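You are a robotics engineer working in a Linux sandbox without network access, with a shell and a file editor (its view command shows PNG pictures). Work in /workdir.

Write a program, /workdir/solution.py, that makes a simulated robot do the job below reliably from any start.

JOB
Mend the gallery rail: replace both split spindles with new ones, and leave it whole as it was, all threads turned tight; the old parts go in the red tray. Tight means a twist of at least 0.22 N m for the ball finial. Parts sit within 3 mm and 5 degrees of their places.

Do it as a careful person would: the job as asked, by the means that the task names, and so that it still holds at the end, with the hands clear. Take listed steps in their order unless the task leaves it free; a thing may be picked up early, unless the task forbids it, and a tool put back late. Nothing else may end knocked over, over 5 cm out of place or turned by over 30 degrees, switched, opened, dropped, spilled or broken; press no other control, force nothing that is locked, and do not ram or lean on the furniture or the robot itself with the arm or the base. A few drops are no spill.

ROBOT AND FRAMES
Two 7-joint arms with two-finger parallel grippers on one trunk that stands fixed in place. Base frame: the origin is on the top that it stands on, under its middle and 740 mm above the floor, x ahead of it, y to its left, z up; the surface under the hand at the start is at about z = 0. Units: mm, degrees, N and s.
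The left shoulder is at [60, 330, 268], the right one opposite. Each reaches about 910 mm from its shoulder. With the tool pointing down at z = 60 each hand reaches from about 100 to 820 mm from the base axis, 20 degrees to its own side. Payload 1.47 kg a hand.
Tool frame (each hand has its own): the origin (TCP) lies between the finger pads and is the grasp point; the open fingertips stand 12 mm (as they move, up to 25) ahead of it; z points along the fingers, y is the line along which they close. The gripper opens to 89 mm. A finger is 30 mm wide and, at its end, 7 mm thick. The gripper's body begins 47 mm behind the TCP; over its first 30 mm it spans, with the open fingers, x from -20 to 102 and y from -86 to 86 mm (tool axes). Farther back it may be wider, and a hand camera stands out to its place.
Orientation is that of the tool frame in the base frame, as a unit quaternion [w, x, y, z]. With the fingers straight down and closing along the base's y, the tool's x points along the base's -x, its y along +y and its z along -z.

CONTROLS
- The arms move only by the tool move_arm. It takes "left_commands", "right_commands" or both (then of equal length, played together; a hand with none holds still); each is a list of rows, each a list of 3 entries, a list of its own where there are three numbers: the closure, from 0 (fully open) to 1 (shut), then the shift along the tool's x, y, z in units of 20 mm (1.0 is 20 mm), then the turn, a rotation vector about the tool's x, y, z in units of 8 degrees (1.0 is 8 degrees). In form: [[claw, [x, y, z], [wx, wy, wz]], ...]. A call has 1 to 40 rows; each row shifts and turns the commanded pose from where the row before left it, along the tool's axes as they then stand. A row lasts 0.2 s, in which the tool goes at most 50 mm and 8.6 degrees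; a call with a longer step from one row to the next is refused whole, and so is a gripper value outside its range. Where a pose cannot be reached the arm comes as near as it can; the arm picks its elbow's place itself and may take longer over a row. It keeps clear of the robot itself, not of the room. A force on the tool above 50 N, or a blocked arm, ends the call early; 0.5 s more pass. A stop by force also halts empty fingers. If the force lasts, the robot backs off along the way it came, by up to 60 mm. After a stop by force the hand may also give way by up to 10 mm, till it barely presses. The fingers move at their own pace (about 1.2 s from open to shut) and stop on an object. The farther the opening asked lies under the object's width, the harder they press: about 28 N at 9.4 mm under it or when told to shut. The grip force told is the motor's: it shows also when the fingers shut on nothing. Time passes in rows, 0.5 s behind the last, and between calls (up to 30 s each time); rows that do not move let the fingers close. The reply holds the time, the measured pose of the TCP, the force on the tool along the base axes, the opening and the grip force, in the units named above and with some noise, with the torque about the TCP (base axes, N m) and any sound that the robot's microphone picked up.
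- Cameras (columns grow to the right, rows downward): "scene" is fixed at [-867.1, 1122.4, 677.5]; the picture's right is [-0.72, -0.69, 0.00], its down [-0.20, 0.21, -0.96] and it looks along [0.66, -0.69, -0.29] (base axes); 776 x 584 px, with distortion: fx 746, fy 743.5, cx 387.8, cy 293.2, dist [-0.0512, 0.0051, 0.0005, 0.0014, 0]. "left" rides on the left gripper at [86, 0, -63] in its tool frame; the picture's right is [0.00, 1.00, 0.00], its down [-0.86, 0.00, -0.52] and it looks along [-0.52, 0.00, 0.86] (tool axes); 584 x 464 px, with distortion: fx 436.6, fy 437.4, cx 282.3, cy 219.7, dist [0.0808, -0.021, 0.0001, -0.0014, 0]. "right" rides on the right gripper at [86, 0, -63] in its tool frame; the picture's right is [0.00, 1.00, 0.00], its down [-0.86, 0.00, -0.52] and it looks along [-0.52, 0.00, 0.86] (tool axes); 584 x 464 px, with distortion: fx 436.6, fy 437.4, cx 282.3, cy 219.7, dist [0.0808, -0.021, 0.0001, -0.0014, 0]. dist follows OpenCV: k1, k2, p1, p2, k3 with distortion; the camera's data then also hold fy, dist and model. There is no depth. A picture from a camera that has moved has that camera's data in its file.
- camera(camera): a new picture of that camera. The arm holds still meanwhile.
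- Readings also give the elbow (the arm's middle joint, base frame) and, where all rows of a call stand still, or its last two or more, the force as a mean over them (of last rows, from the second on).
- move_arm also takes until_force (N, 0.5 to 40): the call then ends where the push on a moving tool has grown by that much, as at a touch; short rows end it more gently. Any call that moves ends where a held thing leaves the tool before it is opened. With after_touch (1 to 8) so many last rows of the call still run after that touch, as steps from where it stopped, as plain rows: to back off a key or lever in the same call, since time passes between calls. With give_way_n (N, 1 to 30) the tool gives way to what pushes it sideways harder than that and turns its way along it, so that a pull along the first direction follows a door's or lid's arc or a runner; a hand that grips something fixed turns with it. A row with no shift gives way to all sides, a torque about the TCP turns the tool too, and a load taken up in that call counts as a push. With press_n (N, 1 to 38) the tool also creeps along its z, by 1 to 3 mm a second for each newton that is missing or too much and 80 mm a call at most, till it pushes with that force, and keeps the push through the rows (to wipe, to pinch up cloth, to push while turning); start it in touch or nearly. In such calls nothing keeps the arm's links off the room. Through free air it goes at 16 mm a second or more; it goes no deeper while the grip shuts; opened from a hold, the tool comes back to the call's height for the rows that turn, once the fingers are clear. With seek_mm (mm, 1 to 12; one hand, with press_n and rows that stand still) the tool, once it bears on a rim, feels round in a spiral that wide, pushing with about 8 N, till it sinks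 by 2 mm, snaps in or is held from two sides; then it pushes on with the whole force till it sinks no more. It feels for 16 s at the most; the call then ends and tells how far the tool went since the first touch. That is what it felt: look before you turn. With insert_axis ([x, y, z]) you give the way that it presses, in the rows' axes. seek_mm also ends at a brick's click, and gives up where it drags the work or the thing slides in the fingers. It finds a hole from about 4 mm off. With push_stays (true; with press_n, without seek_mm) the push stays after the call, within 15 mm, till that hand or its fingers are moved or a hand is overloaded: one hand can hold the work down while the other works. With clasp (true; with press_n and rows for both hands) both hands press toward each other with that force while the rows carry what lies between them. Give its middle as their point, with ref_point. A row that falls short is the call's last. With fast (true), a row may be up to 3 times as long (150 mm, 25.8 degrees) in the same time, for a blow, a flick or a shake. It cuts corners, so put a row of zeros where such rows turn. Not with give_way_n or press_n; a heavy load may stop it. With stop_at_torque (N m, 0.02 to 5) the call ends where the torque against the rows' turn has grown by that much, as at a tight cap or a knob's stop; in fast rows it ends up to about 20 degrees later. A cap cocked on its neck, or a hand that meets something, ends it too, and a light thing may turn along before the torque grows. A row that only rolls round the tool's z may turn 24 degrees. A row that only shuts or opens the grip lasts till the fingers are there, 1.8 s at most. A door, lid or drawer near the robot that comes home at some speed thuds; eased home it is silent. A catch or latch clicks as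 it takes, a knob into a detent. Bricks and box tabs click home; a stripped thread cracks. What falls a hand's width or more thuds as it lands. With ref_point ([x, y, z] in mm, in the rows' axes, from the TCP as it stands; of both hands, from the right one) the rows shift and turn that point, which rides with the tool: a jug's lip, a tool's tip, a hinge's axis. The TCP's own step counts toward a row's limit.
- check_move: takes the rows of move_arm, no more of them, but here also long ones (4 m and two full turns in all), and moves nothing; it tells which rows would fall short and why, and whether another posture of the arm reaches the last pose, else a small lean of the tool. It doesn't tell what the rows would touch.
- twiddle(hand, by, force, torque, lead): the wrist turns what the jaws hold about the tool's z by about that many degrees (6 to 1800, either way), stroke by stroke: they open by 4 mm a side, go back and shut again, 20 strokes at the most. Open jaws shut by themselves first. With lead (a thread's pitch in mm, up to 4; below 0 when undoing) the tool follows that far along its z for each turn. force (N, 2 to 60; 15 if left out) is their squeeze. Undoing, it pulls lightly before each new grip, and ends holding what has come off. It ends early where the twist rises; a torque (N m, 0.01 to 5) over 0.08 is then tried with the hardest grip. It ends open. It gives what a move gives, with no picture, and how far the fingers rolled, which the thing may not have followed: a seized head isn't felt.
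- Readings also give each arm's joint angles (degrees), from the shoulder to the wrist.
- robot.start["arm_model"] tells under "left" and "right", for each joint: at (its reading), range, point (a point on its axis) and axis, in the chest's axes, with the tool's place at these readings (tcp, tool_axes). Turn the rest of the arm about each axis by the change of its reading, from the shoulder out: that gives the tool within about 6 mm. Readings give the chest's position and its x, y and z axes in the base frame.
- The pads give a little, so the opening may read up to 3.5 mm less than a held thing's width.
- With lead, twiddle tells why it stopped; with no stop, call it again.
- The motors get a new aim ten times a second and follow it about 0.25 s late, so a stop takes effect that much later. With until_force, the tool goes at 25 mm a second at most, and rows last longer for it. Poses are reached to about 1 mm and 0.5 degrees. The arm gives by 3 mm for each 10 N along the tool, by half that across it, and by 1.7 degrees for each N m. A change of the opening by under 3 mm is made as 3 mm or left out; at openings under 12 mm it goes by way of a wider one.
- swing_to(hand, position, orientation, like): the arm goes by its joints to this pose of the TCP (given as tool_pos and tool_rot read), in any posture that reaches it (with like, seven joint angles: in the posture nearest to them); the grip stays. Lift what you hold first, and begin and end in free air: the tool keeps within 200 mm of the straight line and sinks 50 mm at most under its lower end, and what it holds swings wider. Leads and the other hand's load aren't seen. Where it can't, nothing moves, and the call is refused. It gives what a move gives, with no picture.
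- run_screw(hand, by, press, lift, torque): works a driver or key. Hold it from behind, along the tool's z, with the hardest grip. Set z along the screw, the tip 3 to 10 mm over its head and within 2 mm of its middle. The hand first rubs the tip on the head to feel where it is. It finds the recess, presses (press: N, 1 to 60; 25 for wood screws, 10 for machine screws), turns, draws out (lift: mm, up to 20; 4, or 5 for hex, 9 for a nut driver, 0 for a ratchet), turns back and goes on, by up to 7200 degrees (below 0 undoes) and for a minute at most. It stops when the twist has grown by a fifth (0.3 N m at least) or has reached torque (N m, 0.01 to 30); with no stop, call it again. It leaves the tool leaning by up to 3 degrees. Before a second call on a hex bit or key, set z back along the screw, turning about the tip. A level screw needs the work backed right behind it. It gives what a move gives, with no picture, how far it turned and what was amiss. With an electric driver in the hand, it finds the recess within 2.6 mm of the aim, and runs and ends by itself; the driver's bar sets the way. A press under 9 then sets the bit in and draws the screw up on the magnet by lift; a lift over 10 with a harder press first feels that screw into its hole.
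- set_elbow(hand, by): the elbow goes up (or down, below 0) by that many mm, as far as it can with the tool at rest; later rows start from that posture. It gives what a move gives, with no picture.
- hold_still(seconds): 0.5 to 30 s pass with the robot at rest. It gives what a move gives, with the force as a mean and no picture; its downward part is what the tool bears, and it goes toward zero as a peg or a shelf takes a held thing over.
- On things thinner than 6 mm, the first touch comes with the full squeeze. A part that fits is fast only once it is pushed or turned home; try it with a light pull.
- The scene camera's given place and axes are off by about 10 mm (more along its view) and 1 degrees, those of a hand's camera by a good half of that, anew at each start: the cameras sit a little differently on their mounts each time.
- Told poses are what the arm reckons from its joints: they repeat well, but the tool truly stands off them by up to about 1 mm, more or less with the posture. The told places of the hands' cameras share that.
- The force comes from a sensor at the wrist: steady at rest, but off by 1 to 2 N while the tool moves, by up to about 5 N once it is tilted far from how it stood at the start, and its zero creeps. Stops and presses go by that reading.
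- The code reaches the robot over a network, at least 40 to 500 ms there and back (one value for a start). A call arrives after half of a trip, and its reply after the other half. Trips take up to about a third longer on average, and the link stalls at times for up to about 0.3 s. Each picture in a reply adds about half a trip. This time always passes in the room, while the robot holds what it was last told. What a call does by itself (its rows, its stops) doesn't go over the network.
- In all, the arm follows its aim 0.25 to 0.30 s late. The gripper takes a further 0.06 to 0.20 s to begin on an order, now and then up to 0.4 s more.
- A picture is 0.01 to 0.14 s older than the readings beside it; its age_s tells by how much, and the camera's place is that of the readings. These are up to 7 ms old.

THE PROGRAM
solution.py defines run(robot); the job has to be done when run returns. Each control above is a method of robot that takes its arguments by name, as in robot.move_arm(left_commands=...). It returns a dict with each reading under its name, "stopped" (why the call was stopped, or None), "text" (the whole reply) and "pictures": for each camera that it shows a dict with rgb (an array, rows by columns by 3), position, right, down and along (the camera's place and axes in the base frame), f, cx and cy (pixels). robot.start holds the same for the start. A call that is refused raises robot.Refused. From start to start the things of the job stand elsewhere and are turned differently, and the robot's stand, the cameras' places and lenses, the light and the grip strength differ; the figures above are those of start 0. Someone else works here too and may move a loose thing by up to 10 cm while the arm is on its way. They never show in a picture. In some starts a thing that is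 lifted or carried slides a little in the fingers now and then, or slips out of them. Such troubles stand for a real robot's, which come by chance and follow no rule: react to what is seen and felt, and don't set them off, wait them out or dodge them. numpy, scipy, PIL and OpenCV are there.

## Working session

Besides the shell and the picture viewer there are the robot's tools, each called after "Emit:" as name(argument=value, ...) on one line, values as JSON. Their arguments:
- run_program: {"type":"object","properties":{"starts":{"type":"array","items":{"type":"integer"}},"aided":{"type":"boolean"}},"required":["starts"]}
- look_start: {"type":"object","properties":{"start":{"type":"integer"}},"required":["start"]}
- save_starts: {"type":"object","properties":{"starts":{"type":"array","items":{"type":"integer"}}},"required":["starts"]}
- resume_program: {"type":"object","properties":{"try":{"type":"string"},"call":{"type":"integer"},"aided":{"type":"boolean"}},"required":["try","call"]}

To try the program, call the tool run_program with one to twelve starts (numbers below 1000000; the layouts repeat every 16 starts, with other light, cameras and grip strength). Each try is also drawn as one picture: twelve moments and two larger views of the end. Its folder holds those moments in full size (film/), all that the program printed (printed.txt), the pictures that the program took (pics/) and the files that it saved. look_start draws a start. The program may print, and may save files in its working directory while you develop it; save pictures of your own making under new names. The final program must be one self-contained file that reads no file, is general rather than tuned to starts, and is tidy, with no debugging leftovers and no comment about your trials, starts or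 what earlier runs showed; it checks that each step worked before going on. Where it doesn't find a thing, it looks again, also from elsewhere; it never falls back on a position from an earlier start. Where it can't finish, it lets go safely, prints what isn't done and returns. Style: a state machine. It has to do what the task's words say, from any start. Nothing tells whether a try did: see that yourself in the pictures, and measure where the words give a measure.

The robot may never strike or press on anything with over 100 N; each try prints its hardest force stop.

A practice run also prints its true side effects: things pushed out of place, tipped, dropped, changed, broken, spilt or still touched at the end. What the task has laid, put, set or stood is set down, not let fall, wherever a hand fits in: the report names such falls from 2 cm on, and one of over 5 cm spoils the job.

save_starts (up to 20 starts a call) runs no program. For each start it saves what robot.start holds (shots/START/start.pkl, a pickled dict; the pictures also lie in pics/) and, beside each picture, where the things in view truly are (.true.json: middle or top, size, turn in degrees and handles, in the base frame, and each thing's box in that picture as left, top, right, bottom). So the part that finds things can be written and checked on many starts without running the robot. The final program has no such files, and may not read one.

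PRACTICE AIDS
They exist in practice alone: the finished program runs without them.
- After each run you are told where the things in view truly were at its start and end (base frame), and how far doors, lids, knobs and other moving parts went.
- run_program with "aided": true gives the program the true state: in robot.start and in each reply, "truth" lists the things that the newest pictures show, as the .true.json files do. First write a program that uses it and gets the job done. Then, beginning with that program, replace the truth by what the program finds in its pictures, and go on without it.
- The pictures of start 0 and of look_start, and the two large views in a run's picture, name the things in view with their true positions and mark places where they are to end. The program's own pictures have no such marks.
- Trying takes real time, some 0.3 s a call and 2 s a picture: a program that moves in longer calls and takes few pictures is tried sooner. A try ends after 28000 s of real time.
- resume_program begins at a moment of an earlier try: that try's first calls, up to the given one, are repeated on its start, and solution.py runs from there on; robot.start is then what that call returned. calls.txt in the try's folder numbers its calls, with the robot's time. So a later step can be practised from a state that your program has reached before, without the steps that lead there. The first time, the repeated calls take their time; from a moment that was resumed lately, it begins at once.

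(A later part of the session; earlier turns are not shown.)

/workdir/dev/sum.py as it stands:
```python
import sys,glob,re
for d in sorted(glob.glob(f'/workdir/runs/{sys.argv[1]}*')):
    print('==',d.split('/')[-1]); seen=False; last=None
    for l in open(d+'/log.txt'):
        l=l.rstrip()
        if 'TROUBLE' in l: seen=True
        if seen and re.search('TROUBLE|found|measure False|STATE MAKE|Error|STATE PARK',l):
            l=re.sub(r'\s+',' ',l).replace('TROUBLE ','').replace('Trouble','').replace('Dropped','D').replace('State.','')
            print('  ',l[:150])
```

Emit:
run_program(starts=[96,97,104,99,100,101,102,103], aided=true)

```text
start 96: the program ran to its end; ended at 1244 s after 636 calls; force stops 0; side effects: none; picture: runs/027_start96/film.png
truly, at the start (base frame, mm): turned spindle middle [205.0, 140.0, 67.0], turned -90.0 degrees; turned spindle middle [242.0, 303.0, 65.0], turned -90.0 degrees; turned spindle middle [205.0, 30.0, 67.0], turned -90.0 degrees; turned spindle middle [242.0, 247.0, 65.0], turned -90.0 degrees; turned spindle middle [205.0, -135.0, 67.0], turned -90.0 degrees; turned spindle middle [205.0, -190.0, 67.0], turned -90.0 degrees; handrail middle [205.0, -25.0, 122.0], turned -90.0 degrees; ball finial middle [205.0, -25.0, 157.0], turned -90.0 degrees; split spindle middle [205.0, 85.0, 67.0], turned -90.0 degrees; split spindle middle [205.0, -80.0, 67.0], turned -90.0 degrees; scrap tray top [275.0, -345.0, 4.0], turned -90.0 degrees; rail leaflet middle [522.0, -345.0, 133.0], turned -79.0 degrees; red tray middle [275.0, -345.0, 20.0], turned -90.0 degrees; gallery rail base middle [205.0, -25.0, 72.0], turned -90.0 degrees
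truly, at the end (base frame, mm): turned spindle middle [205.0, 141.0, 67.0], turned -90.0 degrees; turned spindle middle [206.0, -80.0, 67.0], turned -134.0 degrees; turned spindle middle [205.0, 31.0, 67.0], turned -90.0 degrees; turned spindle middle [206.0, 85.0, 67.0], turned -90.0 degrees; turned spindle middle [206.0, -135.0, 67.0], turned -90.0 degrees; turned spindle middle [206.0, -190.0, 67.0], turned -90.0 degrees; handrail middle [206.0, -25.0, 122.0], turned -90.0 degrees; ball finial middle [206.0, -25.0, 157.0], turned 11.0 degrees; split spindle middle [280.0, -326.0, 15.0], turned 90.0 degrees; split spindle middle [283.0, -366.0, 15.0], turned 87.0 degrees; scrap tray top [275.0, -345.0, 4.0], turned -90.0 degrees; rail leaflet middle [522.0, -345.0, 133.0], turned -79.0 degrees; red tray middle [275.0, -345.0, 20.0], turned -90.0 degrees
truly, parts that move: near roller conveyor number twenty-seven roller turns from 0 (shut) to 360 (open) degrees: 0 at the start, 0 to 0 on the way, 0 at the end
PARK: (injected) finial at [370. 110. 153.]
MAKE_ROOM: the left hand cannot get at the handrail
SEAT_SPINDLE: the spindle slipped out of the left hand
SEAT_HANDRAIL: (injected) handrail at [403.  74. 156.]
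The rail is mended.

start 97: the program ran to its end; ended at 4199 s after 2689 calls; force stops 0; side effects: gallery split3 was dropped, not set down; picture: runs/027_start97/film.png
truly, at the start (base frame, mm): turned spindle middle [205.0, 140.0, 67.0], turned -90.0 degrees; turned spindle middle [242.0, 303.0, 65.0], turned -90.0 degrees; turned spindle middle [205.0, 30.0, 67.0], turned -90.0 degrees; turned spindle middle [242.0, 247.0, 65.0], turned -90.0 degrees; turned spindle middle [205.0, -135.0, 67.0], turned -90.0 degrees; turned spindle middle [205.0, -190.0, 67.0], turned -90.0 degrees; handrail middle [205.0, -25.0, 122.0], turned -90.0 degrees; ball finial middle [205.0, -25.0, 157.0], turned -90.0 degrees; split spindle middle [205.0, 85.0, 67.0], turned -90.0 degrees; split spindle middle [205.0, -80.0, 67.0], turned -90.0 degrees; scrap tray top [275.0, -345.0, 4.0], turned -90.0 degrees; rail leaflet middle [529.0, -299.0, 133.0], turned -94.0 degrees; red tray middle [275.0, -345.0, 20.0], turned -90.0 degrees; gallery rail base middle [205.0, -25.0, 72.0], turned -90.0 degrees
truly, at the end (base frame, mm): turned spindle middle [205.0, 140.0, 67.0], turned -90.0 degrees; turned spindle middle [205.0, -81.0, 67.0], turned -89.0 degrees; turned spindle middle [205.0, 30.0, 67.0], turned -90.0 degrees; turned spindle middle [205.0, 84.0, 67.0], turned -90.0 degrees; turned spindle middle [205.0, -135.0, 67.0], turned -90.0 degrees; turned spindle middle [205.0, -190.0, 67.0], turned -90.0 degrees; handrail middle [415.0, 135.0, 10.0], turned -90.0 degrees; ball finial middle [340.0, -102.0, 16.0], turned 118.0 degrees; split spindle middle [276.0, -323.0, 27.0], turned 100.0 degrees; split spindle middle [290.0, -356.0,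 16.0], turned 150.0 degrees; scrap tray top [275.0, -345.0, 4.0], turned -90.0 degrees; red tray middle [275.0, -345.0, 20.0], turned -90.0 degrees; rail leaflet middle [529.0, -299.0, 133.0], turned -94.0 degrees
truly, parts that move: near roller conveyor number twenty-seven roller turns from 0 (shut) to 360 (open) degrees: 0 at the start, 0 to 0 on the way, 0 at the end
PARK: (injected) finial at [258.  18. 193.]
PARK: (injected) handrail at [310.  59. 187.]
MAKE_ROOM: the handrail had to be raked into the open
MAKE_ROOM: the handrail had to be raked into the open
MAKE_ROOM: the left hand cannot get at the handrail
MAKE_ROOM: the handrail had to be raked into the open
MAKE_ROOM: the handrail had to be raked into the open
DISCARD: (injected) split at [ 296. -237.  310.]
DISCARD: the right hand has met something
Not done: the handrail is not on; the finial is not on and tight.

start 104: the program ran to its end; ended at 1932 s after 1004 calls; force stops 0; side effects: none; picture: runs/027_start104/film.png
truly, at the start (base frame, mm): turned spindle middle [205.0, 190.0, 67.0], turned -90.0 degrees; turned spindle middle [242.0, 353.0, 65.0], turned -90.0 degrees; turned spindle middle [205.0, 80.0, 67.0], turned -90.0 degrees; turned spindle middle [242.0, 297.0, 65.0], turned -90.0 degrees; turned spindle middle [205.0, -85.0, 67.0], turned -90.0 degrees; handrail middle [205.0, 25.0, 122.0], turned -90.0 degrees; ball finial middle [205.0, 25.0, 157.0], turned -90.0 degrees; split spindle middle [205.0, 135.0, 67.0], turned -90.0 degrees; split spindle middle [205.0, -30.0, 67.0], turned -90.0 degrees; rail leaflet middle [528.0, -320.0, 133.0], turned -97.0 degrees; gallery rail base middle [205.0, 25.0, 72.0], turned -90.0 degrees; red tray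 middle [275.0, -295.0, 20.0], turned -90.0 degrees
truly, at the end (base frame, mm): turned spindle middle [205.0, 191.0, 67.0], turned -90.0 degrees; turned spindle middle [205.0, -29.0, 67.0], turned -90.0 degrees; turned spindle middle [205.0, 81.0, 67.0], turned -90.0 degrees; turned spindle middle [205.0, 136.0, 67.0], turned -14.0 degrees; turned spindle middle [205.0, -85.0, 67.0], turned -90.0 degrees; turned spindle middle [205.0, -140.0, 67.0], turned -90.0 degrees; handrail middle [205.0, 26.0, 122.0], turned -90.0 degrees; ball finial middle [204.0, 26.0, 157.0], turned -70.0 degrees; split spindle middle [284.0, -272.0, 15.0], turned -90.0 degrees; split spindle middle [284.0, -316.0, 15.0], turned 91.0 degrees; scrap tray top [276.0, -295.0, 4.0], turned -90.0 degrees; rail leaflet middle [528.0, -320.0, 133.0], turned -97.0 degrees; red tray middle [276.0, -295.0, 20.0], turned -90.0 degrees
truly, parts that move: near roller conveyor number twenty-seven roller turns from 0 (shut) to 360 (open) degrees: 0 at the start, 0 to 0 on the way, 0 at the end; near roller conveyor number twenty-six roller turns from 0 (shut) to 360 (open) degrees: 0 at the start, 0 to 0 on the way, 0 at the end
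PARK: (injected) handrail at [286.  41. 186.]
DISCARD: (injected) split at [282. -30. 221.]
DISCARD: (injected) split at [287.  62. 170.]
SEAT_SPINDLE: (injected) new at [280. 135. 130.]
MAKE_ROOM: the handrail had to be raked into the open
MAKE_ROOM: the handrail had to be raked into the open
MAKE_ROOM: the handrail had to be raked into the open
MAKE_ROOM: the handrail had to be raked into the open
PARK: (injected) handrail at [400. 115.  22.]
SEARCH: the left arm was stopped: stopped in row 2 (left hand): the held thing left the tool; the commanded pose is now the measured one
The rail is mended.

start 99: the program ran to its end; ended at 1768 s after 818 calls; force stops 0; side effects: none; picture: runs/027_start99/film.png
truly, at the start (base frame, mm): turned spindle middle [205.0, 240.0, 67.0], turned -90.0 degrees; turned spindle middle [242.0, 403.0, 65.0], turned -90.0 degrees; turned spindle middle [205.0, 130.0, 67.0], turned -90.0 degrees; turned spindle middle [242.0, 347.0, 65.0], turned -90.0 degrees; turned spindle middle [205.0, -35.0, 67.0], turned -90.0 degrees; turned spindle middle [205.0, -90.0, 67.0], turned -90.0 degrees; handrail middle [205.0, 75.0, 122.0], turned -90.0 degrees; ball finial middle [205.0, 75.0, 157.0], turned -90.0 degrees; split spindle middle [205.0, 185.0, 67.0], turned -90.0 degrees; split spindle middle [205.0, 20.0, 67.0], turned -90.0 degrees; scrap tray top [275.0, -245.0, 4.0], turned -90.0 degrees; rail leaflet middle [557.0, -134.0, 133.0], turned -88.0 degrees; red tray middle [275.0, -245.0, 20.0], turned -90.0 degrees; gallery rail base middle [205.0, 75.0, 72.0], turned -90.0 degrees
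truly, at the end (base frame, mm): turned spindle middle [204.0, 241.0, 67.0], turned -90.0 degrees; turned spindle middle [205.0, 21.0, 67.0], turned 45.0 degrees; turned spindle middle [205.0, 130.0, 67.0], turned -90.0 degrees; turned spindle middle [204.0, 186.0, 67.0], turned 165.0 degrees; turned spindle middle [205.0, -34.0, 67.0], turned -90.0 degrees; turned spindle middle [205.0, -89.0, 67.0], turned -90.0 degrees; handrail middle [204.0, 76.0, 122.0], turned -90.0 degrees; ball finial middle [205.0, 76.0, 157.0], turned 8.0 degrees; split spindle middle [281.0, -221.0, 15.0], turned 90.0 degrees; split spindle middle [271.0, -266.0, 15.0], turned 88.0 degrees; scrap tray top [276.0, -245.0, 4.0], turned -90.0 degrees; red tray middle [276.0, -245.0, 20.0], turned -90.0 degrees
truly, parts that move: near roller conveyor number twenty-seven roller turns from 0 (shut) to 360 (open) degrees: 0 at the start, 0 to 0 on the way, 0 at the end; near roller conveyor number twenty-six roller turns from 0 (shut) to 360 (open) degrees: 0 at the start, 0 to 0 on the way, 0 at the end
DISCARD: (injected) split at [ 298. -154.  212.]
SEAT_SPINDLE: (injected) new at [267. 238. 131.]
SEAT_SPINDLE: (injected) new at [261. 196. 130.]
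START_FINIAL: (injected) finial at [294. 150. 188.]
The rail is mended.

start 100: the program ran to its end; ended at 2367 s after 1407 calls; force stops 0; side effects: none; picture: runs/027_start100/film.png
truly, at the start (base frame, mm): turned spindle middle [205.0, 240.0, 67.0], turned -90.0 degrees; turned spindle middle [242.0, 403.0, 65.0], turned -90.0 degrees; turned spindle middle [205.0, 130.0, 67.0], turned -90.0 degrees; turned spindle middle [242.0, 347.0, 65.0], turned -90.0 degrees; turned spindle middle [205.0, -35.0, 67.0], turned -90.0 degrees; turned spindle middle [205.0, -90.0, 67.0], turned -90.0 degrees; handrail middle [205.0, 75.0, 122.0], turned -90.0 degrees; ball finial middle [205.0, 75.0, 157.0], turned -90.0 degrees; split spindle middle [205.0, 185.0, 67.0], turned -90.0 degrees; split spindle middle [205.0, 20.0, 67.0], turned -90.0 degrees; scrap tray top [275.0, -245.0, 4.0], turned -90.0 degrees; rail leaflet middle [551.0, -217.0, 133.0], turned -107.0 degrees; red tray middle [275.0, -245.0, 20.0], turned -90.0 degrees; gallery rail base middle [205.0, 75.0, 72.0], turned -90.0 degrees
truly, at the end (base frame, mm): turned spindle middle [205.0, 240.0, 67.0], turned -90.0 degrees; turned spindle middle [195.0, 320.0, 11.0], turned 52.0 degrees; turned spindle middle [205.0, 130.0, 67.0], turned -90.0 degrees; turned spindle middle [205.0, 186.0, 67.0], turned -90.0 degrees; turned spindle middle [205.0, -35.0, 67.0], turned -90.0 degrees; turned spindle middle [205.0, -90.0, 67.0], turned -90.0 degrees; handrail middle [395.0, 114.0, 10.0], turned -90.0 degrees; ball finial middle [525.0, 336.0, 25.0], turned -91.0 degrees; split spindle middle [281.0, -213.0, 15.0], turned 89.0 degrees; split spindle middle [274.0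, -268.0, 15.0], turned 99.0 degrees; scrap tray top [275.0, -245.0, 4.0], turned -90.0 degrees; red tray middle [275.0, -245.0, 20.0], turned -90.0 degrees
truly, parts that move: near roller conveyor number twenty-seven roller turns from 0 (shut) to 360 (open) degrees: 0 at the start, 0 to 0 on the way, 0 at the end
PARK: (injected) handrail at [204.  74. 186.]
GRASP: the handrail is not where it was
GRASP: the handrail is not where it was
MAKE_ROOM: the left hand cannot get at the handrail
GRASP: the handrail is not where it was
GRASP: the handrail is not where it was
DISCARD: (injected) split at [287. -42. 249.]
DISCARD: (injected) split at [ 305. -150.  170.]
SEAT_SPINDLE: (injected) new at [252. 286. 131.]
MAKE_ROOM: the spindle had to be raked into the open
MAKE_ROOM: the spindle had to be raked into the open
MAKE_ROOM: the spindle had to be raked into the open
GRASP: there is no room for the fingers at the spindle
MAKE_ROOM: the spindle had to be raked into the open
MAKE_ROOM: the spindle had to be raked into the open
MAKE_ROOM: the left hand cannot get at the spindle
MAKE_ROOM: the spindle had to be raked into the open
MAKE_ROOM: the left hand cannot get at the spindle
Not done: a sound spindle is missing from the rail; the handrail is not on; the finial is not on and tight.

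start 101: the program ran to its end; ended at 1749 s after 834 calls; force stops 0; side effects: none; picture: runs/027_start101/film.png
truly, at the start (base frame, mm): turned spindle middle [205.0, 240.0, 67.0], turned -90.0 degrees; turned spindle middle [242.0, 403.0, 65.0], turned -90.0 degrees; turned spindle middle [205.0, 130.0, 67.0], turned -90.0 degrees; turned spindle middle [242.0, 347.0, 65.0], turned -90.0 degrees; turned spindle middle [205.0, -35.0, 67.0], turned -90.0 degrees; turned spindle middle [205.0, -90.0, 67.0], turned -90.0 degrees; handrail middle [205.0, 75.0, 122.0], turned -90.0 degrees; ball finial middle [205.0, 75.0, 157.0], turned -90.0 degrees; split spindle middle [205.0, 185.0, 67.0], turned -90.0 degrees; split spindle middle [205.0, 20.0, 67.0], turned -90.0 degrees; scrap tray top [275.0, -245.0, 4.0], turned -90.0 degrees; rail leaflet middle [556.0, -185.0, 133.0], turned -92.0 degrees; gallery rail base middle [205.0, 75.0, 72.0], turned -90.0 degrees; red tray middle [275.0, -245.0, 20.0], turned -90.0 degrees
truly, at the end (base frame, mm): turned spindle middle [205.0, 240.0, 67.0], turned -90.0 degrees; turned spindle middle [205.0, 20.0, 67.0], turned 166.0 degrees; turned spindle middle [205.0, 130.0, 67.0], turned -90.0 degrees; turned spindle middle [205.0, 185.0, 67.0], turned 75.0 degrees; turned spindle middle [205.0, -35.0, 67.0], turned -90.0 degrees; turned spindle middle [205.0, -90.0, 67.0], turned -90.0 degrees; handrail middle [205.0, 75.0, 122.0], turned -90.0 degrees; ball finial middle [205.0, 75.0, 157.0], turned 73.0 degrees; split spindle middle [284.0, -229.0, 15.0], turned 89.0 degrees; split spindle middle [278.0, -266.0, 15.0], turned -99.0 degrees; scrap tray top [275.0, -245.0, 4.0],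 turned -90.0 degrees; red tray middle [275.0, -245.0, 20.0], turned -90.0 degrees
truly, parts that move: near roller conveyor number twenty-seven roller turns from 0 (shut) to 360 (open) degrees: 0 at the start, 0 to 0 on the way, 0 at the end; near roller conveyor number twenty-six roller turns from 0 (shut) to 360 (open) degrees: 0 at the start, 0 to 0 on the way, 0 at the end
PARK: (injected) finial at [508. 322.  66.]
DISCARD: (injected) split at [282.  21. 249.]
SEAT_SPINDLE: (injected) new at [219. 185. 130.]
SEAT_SPINDLE: (injected) new at [275.  49. 132.]
SEAT_HANDRAIL: (injected) handrail at [394. 152. 185.]
The rail is mended.

start 102: the program ran to its end; ended at 1155 s after 531 calls; force stops 0; side effects: none; picture: runs/027_start102/film.png
truly, at the start (base frame, mm): turned spindle middle [205.0, 240.0, 67.0], turned -90.0 degrees; turned spindle middle [242.0, 403.0, 65.0], turned -90.0 degrees; turned spindle middle [205.0, 130.0, 67.0], turned -90.0 degrees; turned spindle middle [242.0, 347.0, 65.0], turned -90.0 degrees; turned spindle middle [205.0, -35.0, 67.0], turned -90.0 degrees; turned spindle middle [205.0, -90.0, 67.0], turned -90.0 degrees; handrail middle [205.0, 75.0, 122.0], turned -90.0 degrees; ball finial middle [205.0, 75.0, 157.0], turned -90.0 degrees; split spindle middle [205.0, 185.0, 67.0], turned -90.0 degrees; split spindle middle [205.0, 20.0, 67.0], turned -90.0 degrees; scrap tray top [275.0, -245.0, 4.0], turned -90.0 degrees; rail leaflet middle [598.0, -138.0, 133.0], turned -81.0 degrees; near roller conveyor number twenty-seven roller middle [810.0, -90.0, 12.0], turned to 0.0 degrees (shut 0.0, open 360.0); gallery rail base middle [205.0, 75.0, 72.0], turned -90.0 degrees
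truly, at the end (base frame, mm): turned spindle middle [205.0, 241.0, 67.0], turned -90.0 degrees; turned spindle middle [205.0, 21.0, 67.0], turned -90.0 degrees; turned spindle middle [205.0, 130.0, 67.0], turned -90.0 degrees; turned spindle middle [205.0, 185.0, 67.0], turned -90.0 degrees; turned spindle middle [205.0, -34.0, 67.0], turned -90.0 degrees; turned spindle middle [205.0, -89.0, 67.0], turned -90.0 degrees; handrail middle [205.0, 75.0, 122.0], turned -90.0 degrees; ball finial middle [205.0, 76.0, 157.0], turned -34.0 degrees; split spindle middle [282.0, -223.0, 15.0], turned 89.0 degrees; split spindle middle [281.0, -268.0, 15.0], turned 91.0 degrees; scrap tray top [275.0, -245.0, 4.0], turned -90.0 degrees; red tray middle [275.0, -245.0, 20.0], turned -90.0 degrees
truly, parts that move: near roller conveyor number twenty-seven roller turns from 0 (shut) to 360 (open) degrees: 0 at the start, 0 to 0 on the way, 0 at the end
PARK: (injected) finial at [526. 336.  57.]
SEAT_HANDRAIL: (injected) handrail at [300. 131. 185.]
The rail is mended.

start 103: the program ran to its end; ended at 1206 s after 679 calls; force stops 0; side effects: none; picture: runs/027_start103/film.png
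truly, at the start (base frame, mm): turned spindle middle [205.0, 240.0, 67.0], turned -90.0 degrees; turned spindle middle [242.0, 403.0, 65.0], turned -90.0 degrees; turned spindle middle [205.0, 130.0, 67.0], turned -90.0 degrees; turned spindle middle [242.0, 347.0, 65.0], turned -90.0 degrees; turned spindle middle [205.0, -35.0, 67.0], turned -90.0 degrees; turned spindle middle [205.0, -90.0, 67.0], turned -90.0 degrees; handrail middle [205.0, 75.0, 122.0], turned -90.0 degrees; ball finial middle [205.0, 75.0, 157.0], turned -90.0 degrees; split spindle middle [205.0, 185.0, 67.0], turned -90.0 degrees; split spindle middle [205.0, 20.0, 67.0], turned -90.0 degrees; scrap tray top [275.0, -245.0, 4.0], turned -90.0 degrees; rail leaflet middle [507.0, -283.0, 133.0], turned -96.0 degrees; gallery rail base middle [205.0, 75.0, 72.0], turned -90.0 degrees
truly, at the end (base frame, mm): turned spindle middle [204.0, 240.0, 67.0], turned -90.0 degrees; turned spindle middle [205.0, 20.0, 67.0], turned -90.0 degrees; turned spindle middle [205.0, 130.0, 67.0], turned -90.0 degrees; turned spindle middle [204.0, 185.0, 67.0], turned 45.0 degrees; turned spindle middle [206.0, -35.0, 67.0], turned -90.0 degrees; turned spindle middle [206.0, -90.0, 67.0], turned -90.0 degrees; handrail middle [204.0, 75.0, 122.0], turned -90.0 degrees; ball finial middle [205.0, 75.0, 157.0], turned -62.0 degrees; split spindle middle [280.0, -222.0, 15.0], turned 82.0 degrees; split spindle middle [282.0, -266.0, 15.0], turned 90.0 degrees; scrap tray top [275.0, -245.0, 4.0], turned -90.0 degrees; rail leaflet middle [507.0, -283.0, 133.0], turned -96.0 degrees; red tray middle [275.0, -245.0, 20.0], turned -90.0 degrees
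truly, parts that move: near roller conveyor number twenty-seven roller turns from 0 (shut) to 360 (open) degrees: 0 at the start, 0 to 0 on the way, 0 at the end
PARK: (injected) handrail at [371. 136. 186.]
LIFT: (injected) split at [263. 185. 132.]
SEAT_SPINDLE: (injected) new at [261. 266. 132.]
LIFT: the handrail slipped out of the left hand
The rail is mended.
```

```bash
cd /workdir && python dev/sum.py 027_start97 | head -60; grep -c STATE runs/027_start97/log.txt; grep STATE runs/027_start97/log.txt | tail -12 | cut -c1-120
```

```text
== 027_start97
   [343] D('(injected) finial at [258. 18. 193.]')
   [405] found [ 342. -100. 16.] ['finial/new mid=[ 341.4 -102.3 16.1] lean=88.7 ERR=[ 1.4 -0.3 0.1] t88']
   [456] STATE PARK ('handrail', 'dark') PARK
   [459] D('(injected) handrail at [310. 59. 187.]')
   [519] found [276. 32. 24.] ['handrail/dark mid=[270.5 26.7 9.2] lean=0.1 ERR=[-1.5 0.7 -0.8] t0']
   [530] STATE MAKE_ROOM ('handrail', 'dark') PARK
   [549] D('the handrail had to be raked into the open')
   [616] found [276. 20. 24.] ['handrail/dark mid=[272.3 23.6 9. ] lean=0.0 ERR=[-0.7 -0.4 -1. ] t0']
   [628] STATE MAKE_ROOM ('handrail', 'dark') PARK
   [646] D('the handrail had to be raked into the open')
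   [713] found [276. 20. 24.] ['handrail/dark mid=[272.4 23.3 8.6] lean=0.1 ERR=[-1.6 -0.7 -1.4] t0']
   [725] STATE MAKE_ROOM ('handrail', 'dark') PARK
   [725] ('the left hand cannot get at the handrail')
   [742] STATE MAKE_ROOM ('handrail', 'dark') PARK
   [760] D('the handrail had to be raked into the open')
   [823] found [282. 26. 24.] ['handrail/dark mid=[273.7 24.6 8.8] lean=0.1 ERR=[-1.3 1.6 -1.2] t0']
   [3701] STATE MAKE_ROOM ('handrail', 'dark') PARK
   [3721] D('the handrail had to be raked into the open')
   [3794] found [306. 26. 24.] ['handrail/dark mid=[301.4 9.9 9. ] lean=0.0 ERR=[-1.6 0.9 -1. ] t0']
   [3857] D('(injected) split at [ 296. -237. 310.]')
   [3920] found [ 294. -346. 16.] ['spindle/split mid=[ 292.1 -353. 16.5] lean=92.9 ERR=[ 1.1 -0. 1.5] t92']
   [3974] ('the right hand has met something')
   [3977] STATE PARK ('spindle', 'split') DISCARD
   [4177] STATE PARK ('handrail', 'dark') SEAT_HANDRAIL
253
[4066] STATE GRASP ('spindle', 'new') State.SEAT_SPINDLE
[4086] STATE LIFT ('spindle', 'new') State.SEAT_SPINDLE
[4088] STATE SEAT_SPINDLE ('spindle', 'new') State.SEAT_SPINDLE
[4104] STATE CHOOSE ('spindle', 'new') State.SEAT_SPINDLE
[4111] STATE GRASP ('spindle', 'new') State.SEAT_SPINDLE
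[4131] STATE LIFT ('spindle', 'new') State.SEAT_SPINDLE
[4133] STATE SEAT_SPINDLE ('spindle', 'new') State.SEAT_SPINDLE
[4150] STATE CHOOSE ('spindle', 'new') State.SEAT_SPINDLE
[4157] STATE GRASP ('handrail', 'dark') State.SEAT_HANDRAIL
[4174] STATE FINISH ('handrail', 'dark') State.SEAT_HANDRAIL
[4174] STATE BACK_OFF ('handrail', 'dark') State.SEAT_HANDRAIL
[4177] STATE PARK ('handrail', 'dark') State.SEAT_HANDRAIL
```

```bash
cd /workdir && awk -F'[][]' '$2>=519 && $2<=560' runs/027_start97/log.txt | cut -c1-170; echo ...; awk -F'[][]' '$2>=823 && $2<=1010' runs/027_start97/log.txt | grep -v "   move\|look\|rail 0" | cut -c1-170
```

```text
[519]    move l [308.8 -25.6 239. ] yaw -60 pitch -3 F [0.2 0.  0.3] o 88.9 q4,7 126.0 -12.0  
[519]    look 58
[519]  found [276.  32.  24.] ['handrail/dark mid=[270.5  26.7   9.2] lean=0.1 ERR=[-1.5  0.7 -0.8] t0']
[519] STATE CHOOSE ('handrail', 'dark') State.PARK
[527]    move l [335.9  50.1 253.2] yaw 15 pitch 17 F [-0.1 -0.5  0.2] o 88.9 q4,7 120.0 44.0  
[527]    look 59
[528]    move l [335.8  50.6 283.4] yaw 15 pitch 17 F [ 0.3 -0.3  0.2] o 88.9 q4,7 116.0 45.0  
[530]    move l [ 393.3 -116.   306.5] yaw -15 pitch 17 F [-0.1 -0.2  0.1] o 88.9 q4,7 60.0 46.0  
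[530]    look 60
[530]  rail 0.95 [204.3 -25.1   0.    0.    0.   -0. ] mount [ 1.6 -1.  11.2  0.  -0.3  0.5]
[530] STATE GRASP ('handrail', 'dark') State.PARK
[530] STATE MAKE_ROOM ('handrail', 'dark') State.PARK
[534]    move l [ 392.9 -115.6  306.3] yaw -15 pitch 17 F [-0.2  0.   0. ] o 0.0 q4,7 60.0 46.0  
[536]    move l [304.4  -8.7 284.7] yaw -25 pitch 15 F [-0.1  0.1  0.4] o 0.0 q4,7 112.0 13.0  
[538]    move l [258.7  43.7  80.2] yaw -30 pitch 15 F [ 0.1 -0.3  0.3] o 0.0 q4,7 144.0 -9.0  
[543]    move l [259.2  43.3  47.1] yaw -30 pitch 15 F [ 0.  -0.3  0.9] o 0.0 q4,7 145.0 -9.0 {'until_force': 3} stopped in row 20 (left hand): the force on the tool chan
[548]    move l [293.2  23.1  47.6] yaw -30 pitch 15 F [-0.3 -0.3  0.4] o 0.0 q4,7 138.0 -4.0 {'until_force': 12} 
[548]    TRUE handra[273, 24, 10] y-91 t0
[549]    move l [292.8  23.1  97.3] yaw -30 pitch 15 F [-0.2 -0.2  0.3] o 0.0 q4,7 136.0 -5.0  
[549] TROUBLE Dropped('the handrail had to be raked into the open')
[549] STATE SEARCH ('handrail', 'dark') State.PARK
[551]    move l [292.8  22.9  97.1] yaw -30 pitch 15 F [ 0.  -0.1  0.2] o 43.2 q4,7 136.0 -5.0  
[558]    move l [299.2 429.8 399.9] yaw 0 pitch -0 F [0.1 0.  0. ] o 43.2 q4,7 123.0 -22.0  
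[559]    move l [299.2 429.7 399.9] yaw 0 pitch -0 F [0.  0.1 0.2] o 88.4 q4,7 123.0 -22.0  
...
[823]  found [282.  26.  24.] ['handrail/dark mid=[273.7  24.6   8.8] lean=0.1 ERR=[-1.3  1.6 -1.2] t0']
[823] STATE CHOOSE ('handrail', 'dark') State.PARK
[841] STATE CHOOSE ('spindle', 'split') State.DISCARD
[857] STATE CHOOSE ('handrail', 'dark') State.PARK
[870] STATE CHOOSE ('spindle', 'split') State.DISCARD
[886] STATE CHOOSE ('handrail', 'dark') State.PARK
[899] STATE CHOOSE ('spindle', 'split') State.DISCARD
[916] STATE CHOOSE ('handrail', 'dark') State.PARK
[931] STATE CHOOSE ('spindle', 'split') State.DISCARD
[947] STATE CHOOSE ('handrail', 'dark') State.PARK
[960] STATE CHOOSE ('spindle', 'split') State.DISCARD
[975] STATE CHOOSE ('handrail', 'dark') State.PARK
[988] STATE CHOOSE ('spindle', 'split') State.DISCARD
[1004] STATE CHOOSE ('handrail', 'dark') State.PARK
```

```bash
cd /workdir && for f in runs/*/log.txt; do grep -B3 "slipped out" $f | grep -v "TRUE\|look" | tail -n 8 | grep "left the tool\|slipped" | sed "s|^|$(echo $f | cut -d/ -f2) |" | cut -c1-125; done; grep -h "slipped" runs/021*/printed.txt
```

```text
013_start13 [601]    move l [267.1  57.3 131.8] yaw 0 pitch 20 F [ 0.2  0.6 -0.8] o 0.0 q4,7 139.0 36.0  stopped in row 12 (l
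013_start13 [601] TROUBLE Dropped('the spindle slipped out of the left hand')
013_start3 [349]    move l [345.4  46.  186.6] yaw -90 pitch -0 F [-0.1 -0.1  0.3] o 17.7 q4,7 134.0 -47.0  stopped in row 5 
013_start3 [349] TROUBLE Dropped('the handrail slipped out of the left hand')
013_start8 [617]    move l [333.6  25.9  50.9] yaw -90 pitch -0 F [0.8 0.6 0.8] o 2.1 q4,7 141.0 -42.0 {'until_force': 15} st
013_start8 [617] TROUBLE Dropped('the handrail slipped out of the left hand')
017_start8 [656]    move l [296.3 352.8 132.1] yaw 0 pitch 20 F [0.8 0.6 0.6] o 0.0 q4,7 153.0 5.0  stopped in row 4 (left ha
017_start8 [656] TROUBLE Dropped('the spindle slipped out of the left hand')
017_start8 [980]    move l [439.5 344.4 138.4] yaw 84 pitch -1 F [0.8 0.3 0.4] o 0.0 q4,7 144.0 76.0  stopped in row 13 (left
017_start8 [980] TROUBLE Dropped('the spindle slipped out of the left hand')
020_start1 [414]    move r [234.3 -79.7 130.3] yaw -0 pitch 55 F [-0.3  1.3  1.4] o 0.0 q4,7 126.0 28.0 {'until_force': 8} st
020_start1 [414] TROUBLE Dropped('the spindle slipped out of the right hand')
020_start8 [726]    move r [297.5 -85.7 138. ] yaw 97 pitch 13 F [ 1.3 -0.1  0. ] o 0.0 q4,7 143.0 -55.0  stopped in row 18 (
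020_start8 [726] TROUBLE Dropped('the spindle slipped out of the right hand')
023_start5 [724]    move l [213.7  19.8 131. ] yaw 0 pitch 20 F [-1.2  1.2  0.6] o 0.0 q4,7 140.0 40.0 {'until_force': 8} sto
023_start5 [724] TROUBLE Dropped('the spindle slipped out of the left hand')
023_start5 [1017]    move l [358.2  78.8  67.5] yaw -90 pitch -0 F [-0.5  0.7  0.4] o 28.4 q4,7 145.0 -49.0 {'until_force': 1
023_start5 [1017] TROUBLE Dropped('the handrail slipped out of the left hand')
024_start7 [759]    move r [271.  -85.1 196.2] yaw 26 pitch -25 F [ 0.   0.2 -0.3] o 0.0 q4,7 166.0 58.0  stopped in row 19 (
024_start7 [759] TROUBLE Dropped('the spindle slipped out of the right hand')
024_start8 [869]    move l [280.6 125.8  57.6] yaw -76 pitch 32 F [0.6 0.4 0.3] o 0.0 q4,7 137.0 -12.0 {'until_force': 15} st
024_start8 [869] TROUBLE Dropped('the spindle slipped out of the left hand')
026_start13 [1342]    move l [206.9  77.3 186.4] yaw -90 pitch -3 F [ 0.2  0.7 -1.5] o 15.2 q4,7 156.0 -40.0 {'until_force': 
026_start13 [1342] TROUBLE Dropped('the handrail slipped out of the left hand')
026_start15 [531]    move r [240.8 184.5 131.6] yaw -0 pitch 55 F [ 0.8  1.  -0.1] o 0.0 q4,7 78.0 62.0 {'until_force': 8} st
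026_start15 [531] TROUBLE Dropped('the spindle slipped out of the right hand')
027_start103 [883]    move l [384.4 115.7  67.4] yaw -90 pitch 0 F [-0.1 -0.4 -0.7] o 22.4 q4,7 145.0 -57.0 {'until_force': 1
027_start103 [883] TROUBLE Dropped('the handrail slipped out of the left hand')
027_start96 [738]    move l [241.7 302.8 129.5] yaw -0 pitch 20 F [-0.1 -0.5  0.2] o 0.0 q4,7 162.0 16.0  stopped in row 1 (l
027_start96 [738] TROUBLE Dropped('the spindle slipped out of the left hand')
SEAT_HANDRAIL: the handrail slipped out of the left hand
DISCARD: the spindle slipped out of the right hand
```

```bash
cd /workdir && python dev/sum.py 027_start100 | cut -c1-170; python dev/sum.py 027_start96; python dev/sum.py 027_start104
```

```text
== 027_start100
   [405] D('(injected) handrail at [204. 74. 186.]')
   [483] found [198. 62. 96.] []
   [501] found [195. 182. 16.] []
   [522] found [180. 62. 16.] ['handrail/dark mid=[190.7 56.3 85.6] lean=0.7 ERR=[-15.3 -18.7 -36.4] t0']
   [557] measure False handrail/dark mid=[191.5 56.7 83.1] lean=0.0 ERR=[-14.5 -18.3 -38.9] t0 cover 0.71
   [557] D('the handrail is not where it was')
   [633] found [198. 62. 96.] []
   [648] found [180. 62. 16.] ['handrail/dark mid=[190.9 58.7 85.9] lean=0.5 ERR=[-15.1 -16.3 -36.1] t0']
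   [684] measure False handrail/dark mid=[191.3 58.5 85.2] lean=1.7 ERR=[-14.7 -16.5 -36.8] t0 cover 0.77
   [684] D('the handrail is not where it was')
   [761] found [198. 62. 96.] []
   [779] found [195. 182. 8.] []
   [800] found [180. 59. 16.] ['handrail/dark mid=[190.7 57.8 85.6] lean=0.2 ERR=[-15.3 -17.2 -36.4] t0']
   [823] STATE MAKE_ROOM ('handrail', 'dark') PARK
   [823] ('the left hand cannot get at the handrail')
   [854] measure False handrail/dark mid=[190.2 58. 84. ] lean=0.0 ERR=[-15.8 -17. -38. ] t0 cover 0.69
   [854] D('the handrail is not where it was')
   [930] found [198. 62. 96.] []
   [947] found [198. 182. 16.] []
   [966] found [186. 68. 16.] ['handrail/dark mid=[186.6 66.1 79.7] lean=0.1 ERR=[-19.4 -8.9 -42.3] t0']
   [1001] measure False handrail/dark mid=[186.7 65.3 79.8] lean=0.0 ERR=[-19.3 -9.7 -42.2] t0 cover 0.59
   [1001] D('the handrail is not where it was')
   [1073] found [198. 68. 96.] ['handrail/dark mid=[205.1 61.5 118.3] lean=1.6 ERR=[ -0.9 -13.5 -3.7] t0']
   [1119] STATE PARK ('handrail', 'dark') PARK
   [1191] D('(injected) split at [287. -42. 249.]')
   [1268] found [282. 38. 16.] ['spindle/split mid=[281.1 47.6 10.7] lean=93.0 ERR=[ 0.1 -0.4 -0.3] t92']
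   [1367] D('(injected) split at [ 305. -150. 170.]')
   [1448] found [ 336. -160. 32.] ['spindle/split mid=[ 335. -163.8 34. ] lean=55.4 ERR=[-0. -0.8 -0. ] t56']
   [1601] D('(injected) new at [252. 286. 131.]')
   [1668] found [234. 296. 16.] ['spindle/new mid=[240.5 294.9 11.5] lean=92.1 ERR=[-0.5 0.9 0.5] t92']
   [1679] STATE MAKE_ROOM ('spindle', 'new') SEAT_SPINDLE
   [1699] D('the spindle had to be raked into the open')
   [1770] found [210. 308. 16.] ['spindle/new mid=[218. 304.8 11.3] lean=92.1 ERR=[-0. 0.8 0.3] t92']
   [1780] STATE MAKE_ROOM ('spindle', 'new') SEAT_SPINDLE
   [1806] D('the spindle had to be raked into the open')
   [1876] found [198. 320. 16.] ['spindle/new mid=[206.6 311.9 11.2] lean=92.1 ERR=[-0.4 0.9 0.2] t92']
   [1886] STATE MAKE_ROOM ('spindle', 'new') SEAT_SPINDLE
   [1908] D('the spindle had to be raked into the open')
   [1983] found [186. 326. 16.] ['spindle/new mid=[195.3 320.2 11.3] lean=92.2 ERR=[-0.7 1.2 0.3] t92']
   [2010] ('there is no room for the fingers at the spindle')
   [2027] STATE MAKE_ROOM ('spindle', 'new') SEAT_SPINDLE
   [2048] D('the spindle had to be raked into the open')
   [2120] found [186. 326. 16.] ['spindle/new mid=[194.5 321. 11. ] lean=92.1 ERR=[-0.5 1. -0. ] t92']
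   [2130] STATE MAKE_ROOM ('spindle', 'new') SEAT_SPINDLE
   [2151] D('the spindle had to be raked into the open')
   [2224] found [186. 326. 16.] ['spindle/new mid=[194.5 321.1 11.2] lean=92.1 ERR=[-0.5 1.1 0.2] t92']
   [2233] STATE MAKE_ROOM ('spindle', 'new') SEAT_SPINDLE
   [2233] ('the left hand cannot get at the spindle')
   [2250] STATE MAKE_ROOM ('spindle', 'new') SEAT_SPINDLE
   [2271] D('the spindle had to be raked into the open')
   [2346] found [186. 326. 16.] ['spindle/new mid=[194.5 321. 11.1] lean=92.1 ERR=[-0.5 1. 0.1] t92']
   [2356] STATE MAKE_ROOM ('spindle', 'new') SEAT_SPINDLE
   [2356] ('the left hand cannot get at the spindle')
== 027_start96
   [358] D('(injected) finial at [370. 110. 153.]')
   [426] found [330. 74. 24.] ['finial/new mid=[326.7 75.1 25.1] lean=0.4 ERR=[-0.3 -0.9 0.1] t0']
   [444] STATE MAKE_ROOM ('handrail', 'dark') PARK
   [444] ('the left hand cannot get at the handrail')
   [484] STATE PARK ('handrail', 'dark') PARK
   [738] D('the spindle slipped out of the left hand')
   [799] found [312. 278. 32.] ['spindle/new mid=[317.3 279.8 28.7] lean=103.2 ERR=[-0.7 -0.2 -0.3] t103']
   [899] D('(injected) handrail at [403. 74. 156.]')
   [962] found [408. 80. 24.] ['handrail/dark mid=[402.8 77. 10. ] lean=0.0 ERR=[-0.2 0. -0. ] t0']
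== 027_start104
   [405] D('(injected) handrail at [286. 41. 186.]')
   [478] found [288. 26. 24.] ['handrail/dark mid=[285.9 26.9 9. ] lean=0.0 ERR=[-0.1 0.9 -1. ] t0']
   [539] D('(injected) split at [282. -30. 221.]')
   [619] found [282. -28. 64.] ['spindle/split mid=[279.8 -29.3 76.4] lean=0.1 ERR=[-0.2 0.7 -0.6] t0']
   [715] D('(injected) split at [287. 62. 170.]')
   [794] found [ 414. -118. 16.] ['spindle/split mid=[438.9 -94.8 11.8] lean=93.0 ERR=[0.9 1.2 0.8] t92']
   [906] D('(injected) new at [280. 135. 130.]')
   [981] found [330. 164. 24.] ['spindle/new mid=[356.4 167. 16.3] lean=98.7 ERR=[ 0.4 -0. 0.3] t99']
   [1093] STATE MAKE_ROOM ('handrail', 'dark') SEAT_HANDRAIL
   [1114] D('the handrail had to be raked into the open')
   [1191] found [294. 20. 16.] ['handrail/dark mid=[287.3 25.4 9.1] lean=0.2 ERR=[-0.7 -0.6 -0.9] t0']
   [1216] STATE MAKE_ROOM ('handrail', 'dark') SEAT_HANDRAIL
   [1236] D('the handrail had to be raked into the open')
   [1308] found [294. 26. 16.] ['handrail/dark mid=[289.2 26.2 9.3] lean=0.1 ERR=[ 0.2 1.2 -0.7] t0']
   [1319] STATE MAKE_ROOM ('handrail', 'dark') SEAT_HANDRAIL
   [1339] D('the handrail had to be raked into the open')
   [1411] found [294. 26. 24.] ['handrail/dark mid=[289.4 26.1 8.8] lean=0.0 ERR=[ 0.4 1.1 -1.2] t0']
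   [1423] STATE MAKE_ROOM ('handrail', 'dark') SEAT_HANDRAIL
   [1442] D('the handrail had to be raked into the open')
   [1514] found [294. 26. 24.] ['handrail/dark mid=[290.2 25.7 9.2] lean=0.1 ERR=[ 0.2 0.7 -0.8] t0']
   [1549] STATE PARK ('handrail', 'dark') SEAT_HANDRAIL
   [1561] D('(injected) handrail at [400. 115. 22.]')
   [1566] ('the left arm was stopped: stopped in row 2 (left hand): the held thing left the tool; the commanded pose is now the measured one')
   [1642] found [402. 41. 32.] ['handrail/dark mid=[397.1 64.4 8.6] lean=0.1 ERR=[ 0.1 -1.6 -1.4] t0']
```

```bash
cd /workdir && awk -F'[][]' '$2>=460 && $2<=484' runs/027_start100/log.txt | cut -c1-150; echo; awk -F'[][]' '$2>=436 && $2<=470' runs/027_start96/log.txt | cut -c1-230 | head -30; echo;  awk -F'[][]' '$2>=1093 && $2<=1114 || $2>=1216 && $2<=1236' runs/027_start104/log.txt | cut -c1-170
```

```text
[463]    move r [ 539.2 -420.1  379.2] yaw 0 pitch -17 F [-0.2  0.2 -0.7] o 88.8 q4,7 108.0 -24.0  
[463]    look 42
[464]    move r [ 538.9 -420.8  399.9] yaw -0 pitch -17 F [-0.2  0.2 -0.9] o 88.8 q4,7 105.0 -24.0  
[467]    swin r [ 300.3 -430.5  399.7] yaw -0 pitch -0 F [ 0.1  0.2 -0.8] o 88.8 q4,7 123.0 -17.0  
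[470]    move l [300.1 429.8 400.9] yaw 0 pitch 0 F [ 0.4 -0.2  0.6] o 88.3 q4,7 122.0 -7.0  
[475]    move r [229.4 121.6 313.5] yaw 60 pitch -3 F [ 0.   0.3 -0.7] o 88.8 q4,7 106.0 6.0  
[476]    move r [232.4 120.6 311.1] yaw 60 pitch -3 F [-0.1  0.  -0.9] o 88.8 q4,7 106.0 6.0  
[476]    look 43
[480]    move r [309.9  61.3 292.1] yaw 0 pitch 9 F [ 0.1  0.1 -0.7] o 88.8 q4,7 104.0 54.0  
[480]    look 44
[483]    move r [232.5   3.3 310.6] yaw -60 pitch -3 F [ 0.1  0.4 -0.8] o 88.8 q4,7 120.0 98.0  
[483]    look 45
[483]  found [198.  62.  96.] []

[438]    move l [337.5  50.1 253.6] yaw 15 pitch 17 F [-0.3 -0.6  0.2] o 88.8 q4,7 120.0 45.0  
[438]    look 39
[440]    move l [337.4  50.5 312.2] yaw 15 pitch 17 F [-0.2 -0.4 -0.1] o 88.8 q4,7 112.0 46.0  
[442]    move l [ 422.1 -122.   331.9] yaw -15 pitch 17 F [-0.2 -0.6  0.1] o 88.8 q4,7 28.0 43.0  
[443]    move l [ 421.9 -121.8  331.9] yaw -15 pitch 17 F [-0.2 -0.5  0.3] o 88.8 q4,7 27.0 43.0  
[444]    move l [ 421.3 -123.   332.9] yaw -15 pitch 17 F [-0.2 -0.5  0. ] o 88.8 q4,7 18.0 42.0  
[444]    look 40
[444]  rail 0.97 [204.  -24.8   0.    0.    0.   -0. ] mount [-6.2 -1.1 -5.1 -0.4  0.1  0.4]
[444]  measure True handrail/dark mid=[204.  -24.8 122. ] lean=0.0 ERR=[ 0.  -0.8  0. ] t0 cover 0.95
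[444] STATE GRASP ('handrail', 'dark') State.PARK
[444]    check left hand would fall short: row 2, 3, 4, 5 (row 2: joint 4 at its end (1 is at the shoulder); short by 58.0 mm and 18.0 degrees; another posture of the arm reaches the last pose)
[444]    check left hand would fall short: row 2, 3, 4, 5 (row 2: joint 4 at its end (1 is at the shoulder); short by 63.0 mm and 19.0 degrees; another posture of the arm reaches the last pose)
[444]    check left hand would fall short: row 2, 3, 4, 5 (row 2: joint 4 at its end (1 is at the shoulder); short by 67.0 mm and 19.0 degrees; another posture of the arm reaches the last pose)
[444]    check left hand would fall short: row 2, 3, 4, 5 (row 2: joint 4 at its end (1 is at the shoulder); short by 105.0 mm and 46.0 degrees; another posture of the arm reaches the last pose)
[444]    check left hand would fall short: row 2, 3, 4, 5 (row 2: joint 4 at its end (1 is at the shoulder); short by 101.0 mm and 46.0 degrees; another posture of the arm reaches the last pose)
[444]    check left hand would fall short: row 2, 3, 4, 5 (row 2: joint 4 at its end (1 is at the shoulder); short by 97.0 mm and 46.0 degrees; another posture of the arm reaches the last pose)
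[444] STATE MAKE_ROOM ('handrail', 'dark') State.PARK
[444] TROUBLE Trouble('the left hand cannot get at the handrail')
[444] STATE BACK_OFF ('handrail', 'dark') State.PARK
[449]    move l [ 421.3 -123.   332.9] yaw -15 pitch 17 F [ 0.  -0.6  0. ] o 88.8 q4,7 18.0 42.0  
[450]    move l [ 421.3 -123.   332.9] yaw -15 pitch 17 F [ 0.  -0.7  0. ] o 88.8 q4,7 18.0 42.0  
[451]    move l [ 420.  -122.7  336.4] yaw -15 pitch 16 F [-0.2 -0.4  0. ] o 88.8 q4,7 21.0 42.0  
[454]    swin l [300.  430.3 399.8] yaw -0 pitch -0 F [ 0.  -0.6  0. ] o 88.8 q4,7 122.0 -7.0  
[454] STATE CHOOSE ('handrail', 'dark') State.PARK
[458]    move l [337.2  51.  253.2] yaw 15 pitch 17 F [-0.2 -0.4  0.1] o 88.8 q4,7 120.0 46.0  
[458]    look 41
[460]    move l [336.8  51.  311.8] yaw 15 pitch 17 F [-0.1 -0.5 -0.1] o 88.8 q4,7 112.0 48.0  
[462]    move l [ 422.4 -122.3  332.5] yaw -15 pitch 17 F [-0.1 -0.5 -0.1] o 88.8 q4,7 23.0 40.0  
[463]    move l [ 422.9 -122.6  334.4] yaw -15 pitch 17 F [-0.1 -0.4  0.1] o 88.8 q4,7 22.0 40.0  
[463]    look 42

[1093]    move l [339.3 -50.6 252.2] yaw -15 pitch 17 F [-0.4  0.6 -0.8] o 37.5 q4,7 98.0 36.0  
[1093]    look 135
[1093]  rail 0.97 [205.9  25.4   0.    0.    0.    0.1] mount [-5.8  5.5 -0.6 -0.4 -0.4 -0.3]
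[1093] STATE GRASP ('handrail', 'dark') State.SEAT_HANDRAIL
[1093] STATE MAKE_ROOM ('handrail', 'dark') State.SEAT_HANDRAIL
[1098]    move l [338.9 -50.3 252.2] yaw -15 pitch 17 F [ 0.   0.7 -0.9] o 0.0 q4,7 98.0 36.0  
[1102]    move l [274.9  23.4 120.1] yaw 84 pitch 1 F [-0.3  0.5 -0.7] o 0.0 q4,7 127.0 120.0  
[1103]    move l [271.6  27.   72.8] yaw 90 pitch 0 F [ 0.3  0.8 -0.9] o 0.0 q4,7 130.0 122.0  
[1108]    move l [271.8  26.9  43. ] yaw 90 pitch 0 F [0.  0.5 0.1] o 0.0 q4,7 131.0 122.0 {'until_force': 3} stopped in row 18 (left hand): the force on the tool changed
[1113]    move l [312.   26.8  44.3] yaw 90 pitch 0 F [-0.2  0.9 -0.6] o 0.0 q4,7 124.0 121.0 {'until_force': 12} 
[1113]    TRUE handra[288, 26, 10] y-90 t0
[1114]    move l [311.9  26.9  94.3] yaw 90 pitch 0 F [-0.3  0.8 -1. ] o 0.0 q4,7 123.0 122.0  
[1114] TROUBLE Dropped('the handrail had to be raked into the open')
[1114] STATE SEARCH ('handrail', 'dark') State.SEAT_HANDRAIL
[1216]    move l [337.3 -49.9 253.4] yaw -15 pitch 17 F [ 0.2  0.9 -0.3] o 88.5 q4,7 99.0 36.0  
[1216]    look 152
[1216]  rail 0.97 [206.1  25.4   0.    0.    0.    0. ] mount [-5.8  5.5 -0.6 -0.4 -0.4 -0.3]
[1216] STATE GRASP ('handrail', 'dark') State.SEAT_HANDRAIL
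[1216] STATE MAKE_ROOM ('handrail', 'dark') State.SEAT_HANDRAIL
[1221]    move l [337.5 -49.8 253.2] yaw -15 pitch 17 F [ 0.3  0.7 -0.4] o 0.0 q4,7 99.0 36.0  
[1223]    move l [267.   37.  115.3] yaw -30 pitch 15 F [ 0.1  0.7 -0.2] o 0.0 q4,7 136.0 17.0  
[1224]    move l [266.4  36.2  76.5] yaw -30 pitch 15 F [ 0.4  0.6 -0.2] o 0.0 q4,7 138.0 19.0  
[1229]    move l [266.3  36.2  47. ] yaw -30 pitch 15 F [0.1 0.9 0.4] o 0.0 q4,7 139.0 20.0 {'until_force': 3} stopped in row 18 (left hand): the force on the tool change
[1234]    move l [305.8  13.9  47.3] yaw -30 pitch 15 F [-0.1  0.7 -0.3] o 0.0 q4,7 130.0 21.0 {'until_force': 12} 
[1236]    move l [305.7  14.   96.9] yaw -30 pitch 15 F [ 0.2  0.6 -0.7] o 0.0 q4,7 128.0 19.0  
[1236] TROUBLE Dropped('the handrail had to be raked into the open')
[1236] STATE SEARCH ('handrail', 'dark') State.SEAT_HANDRAIL
```

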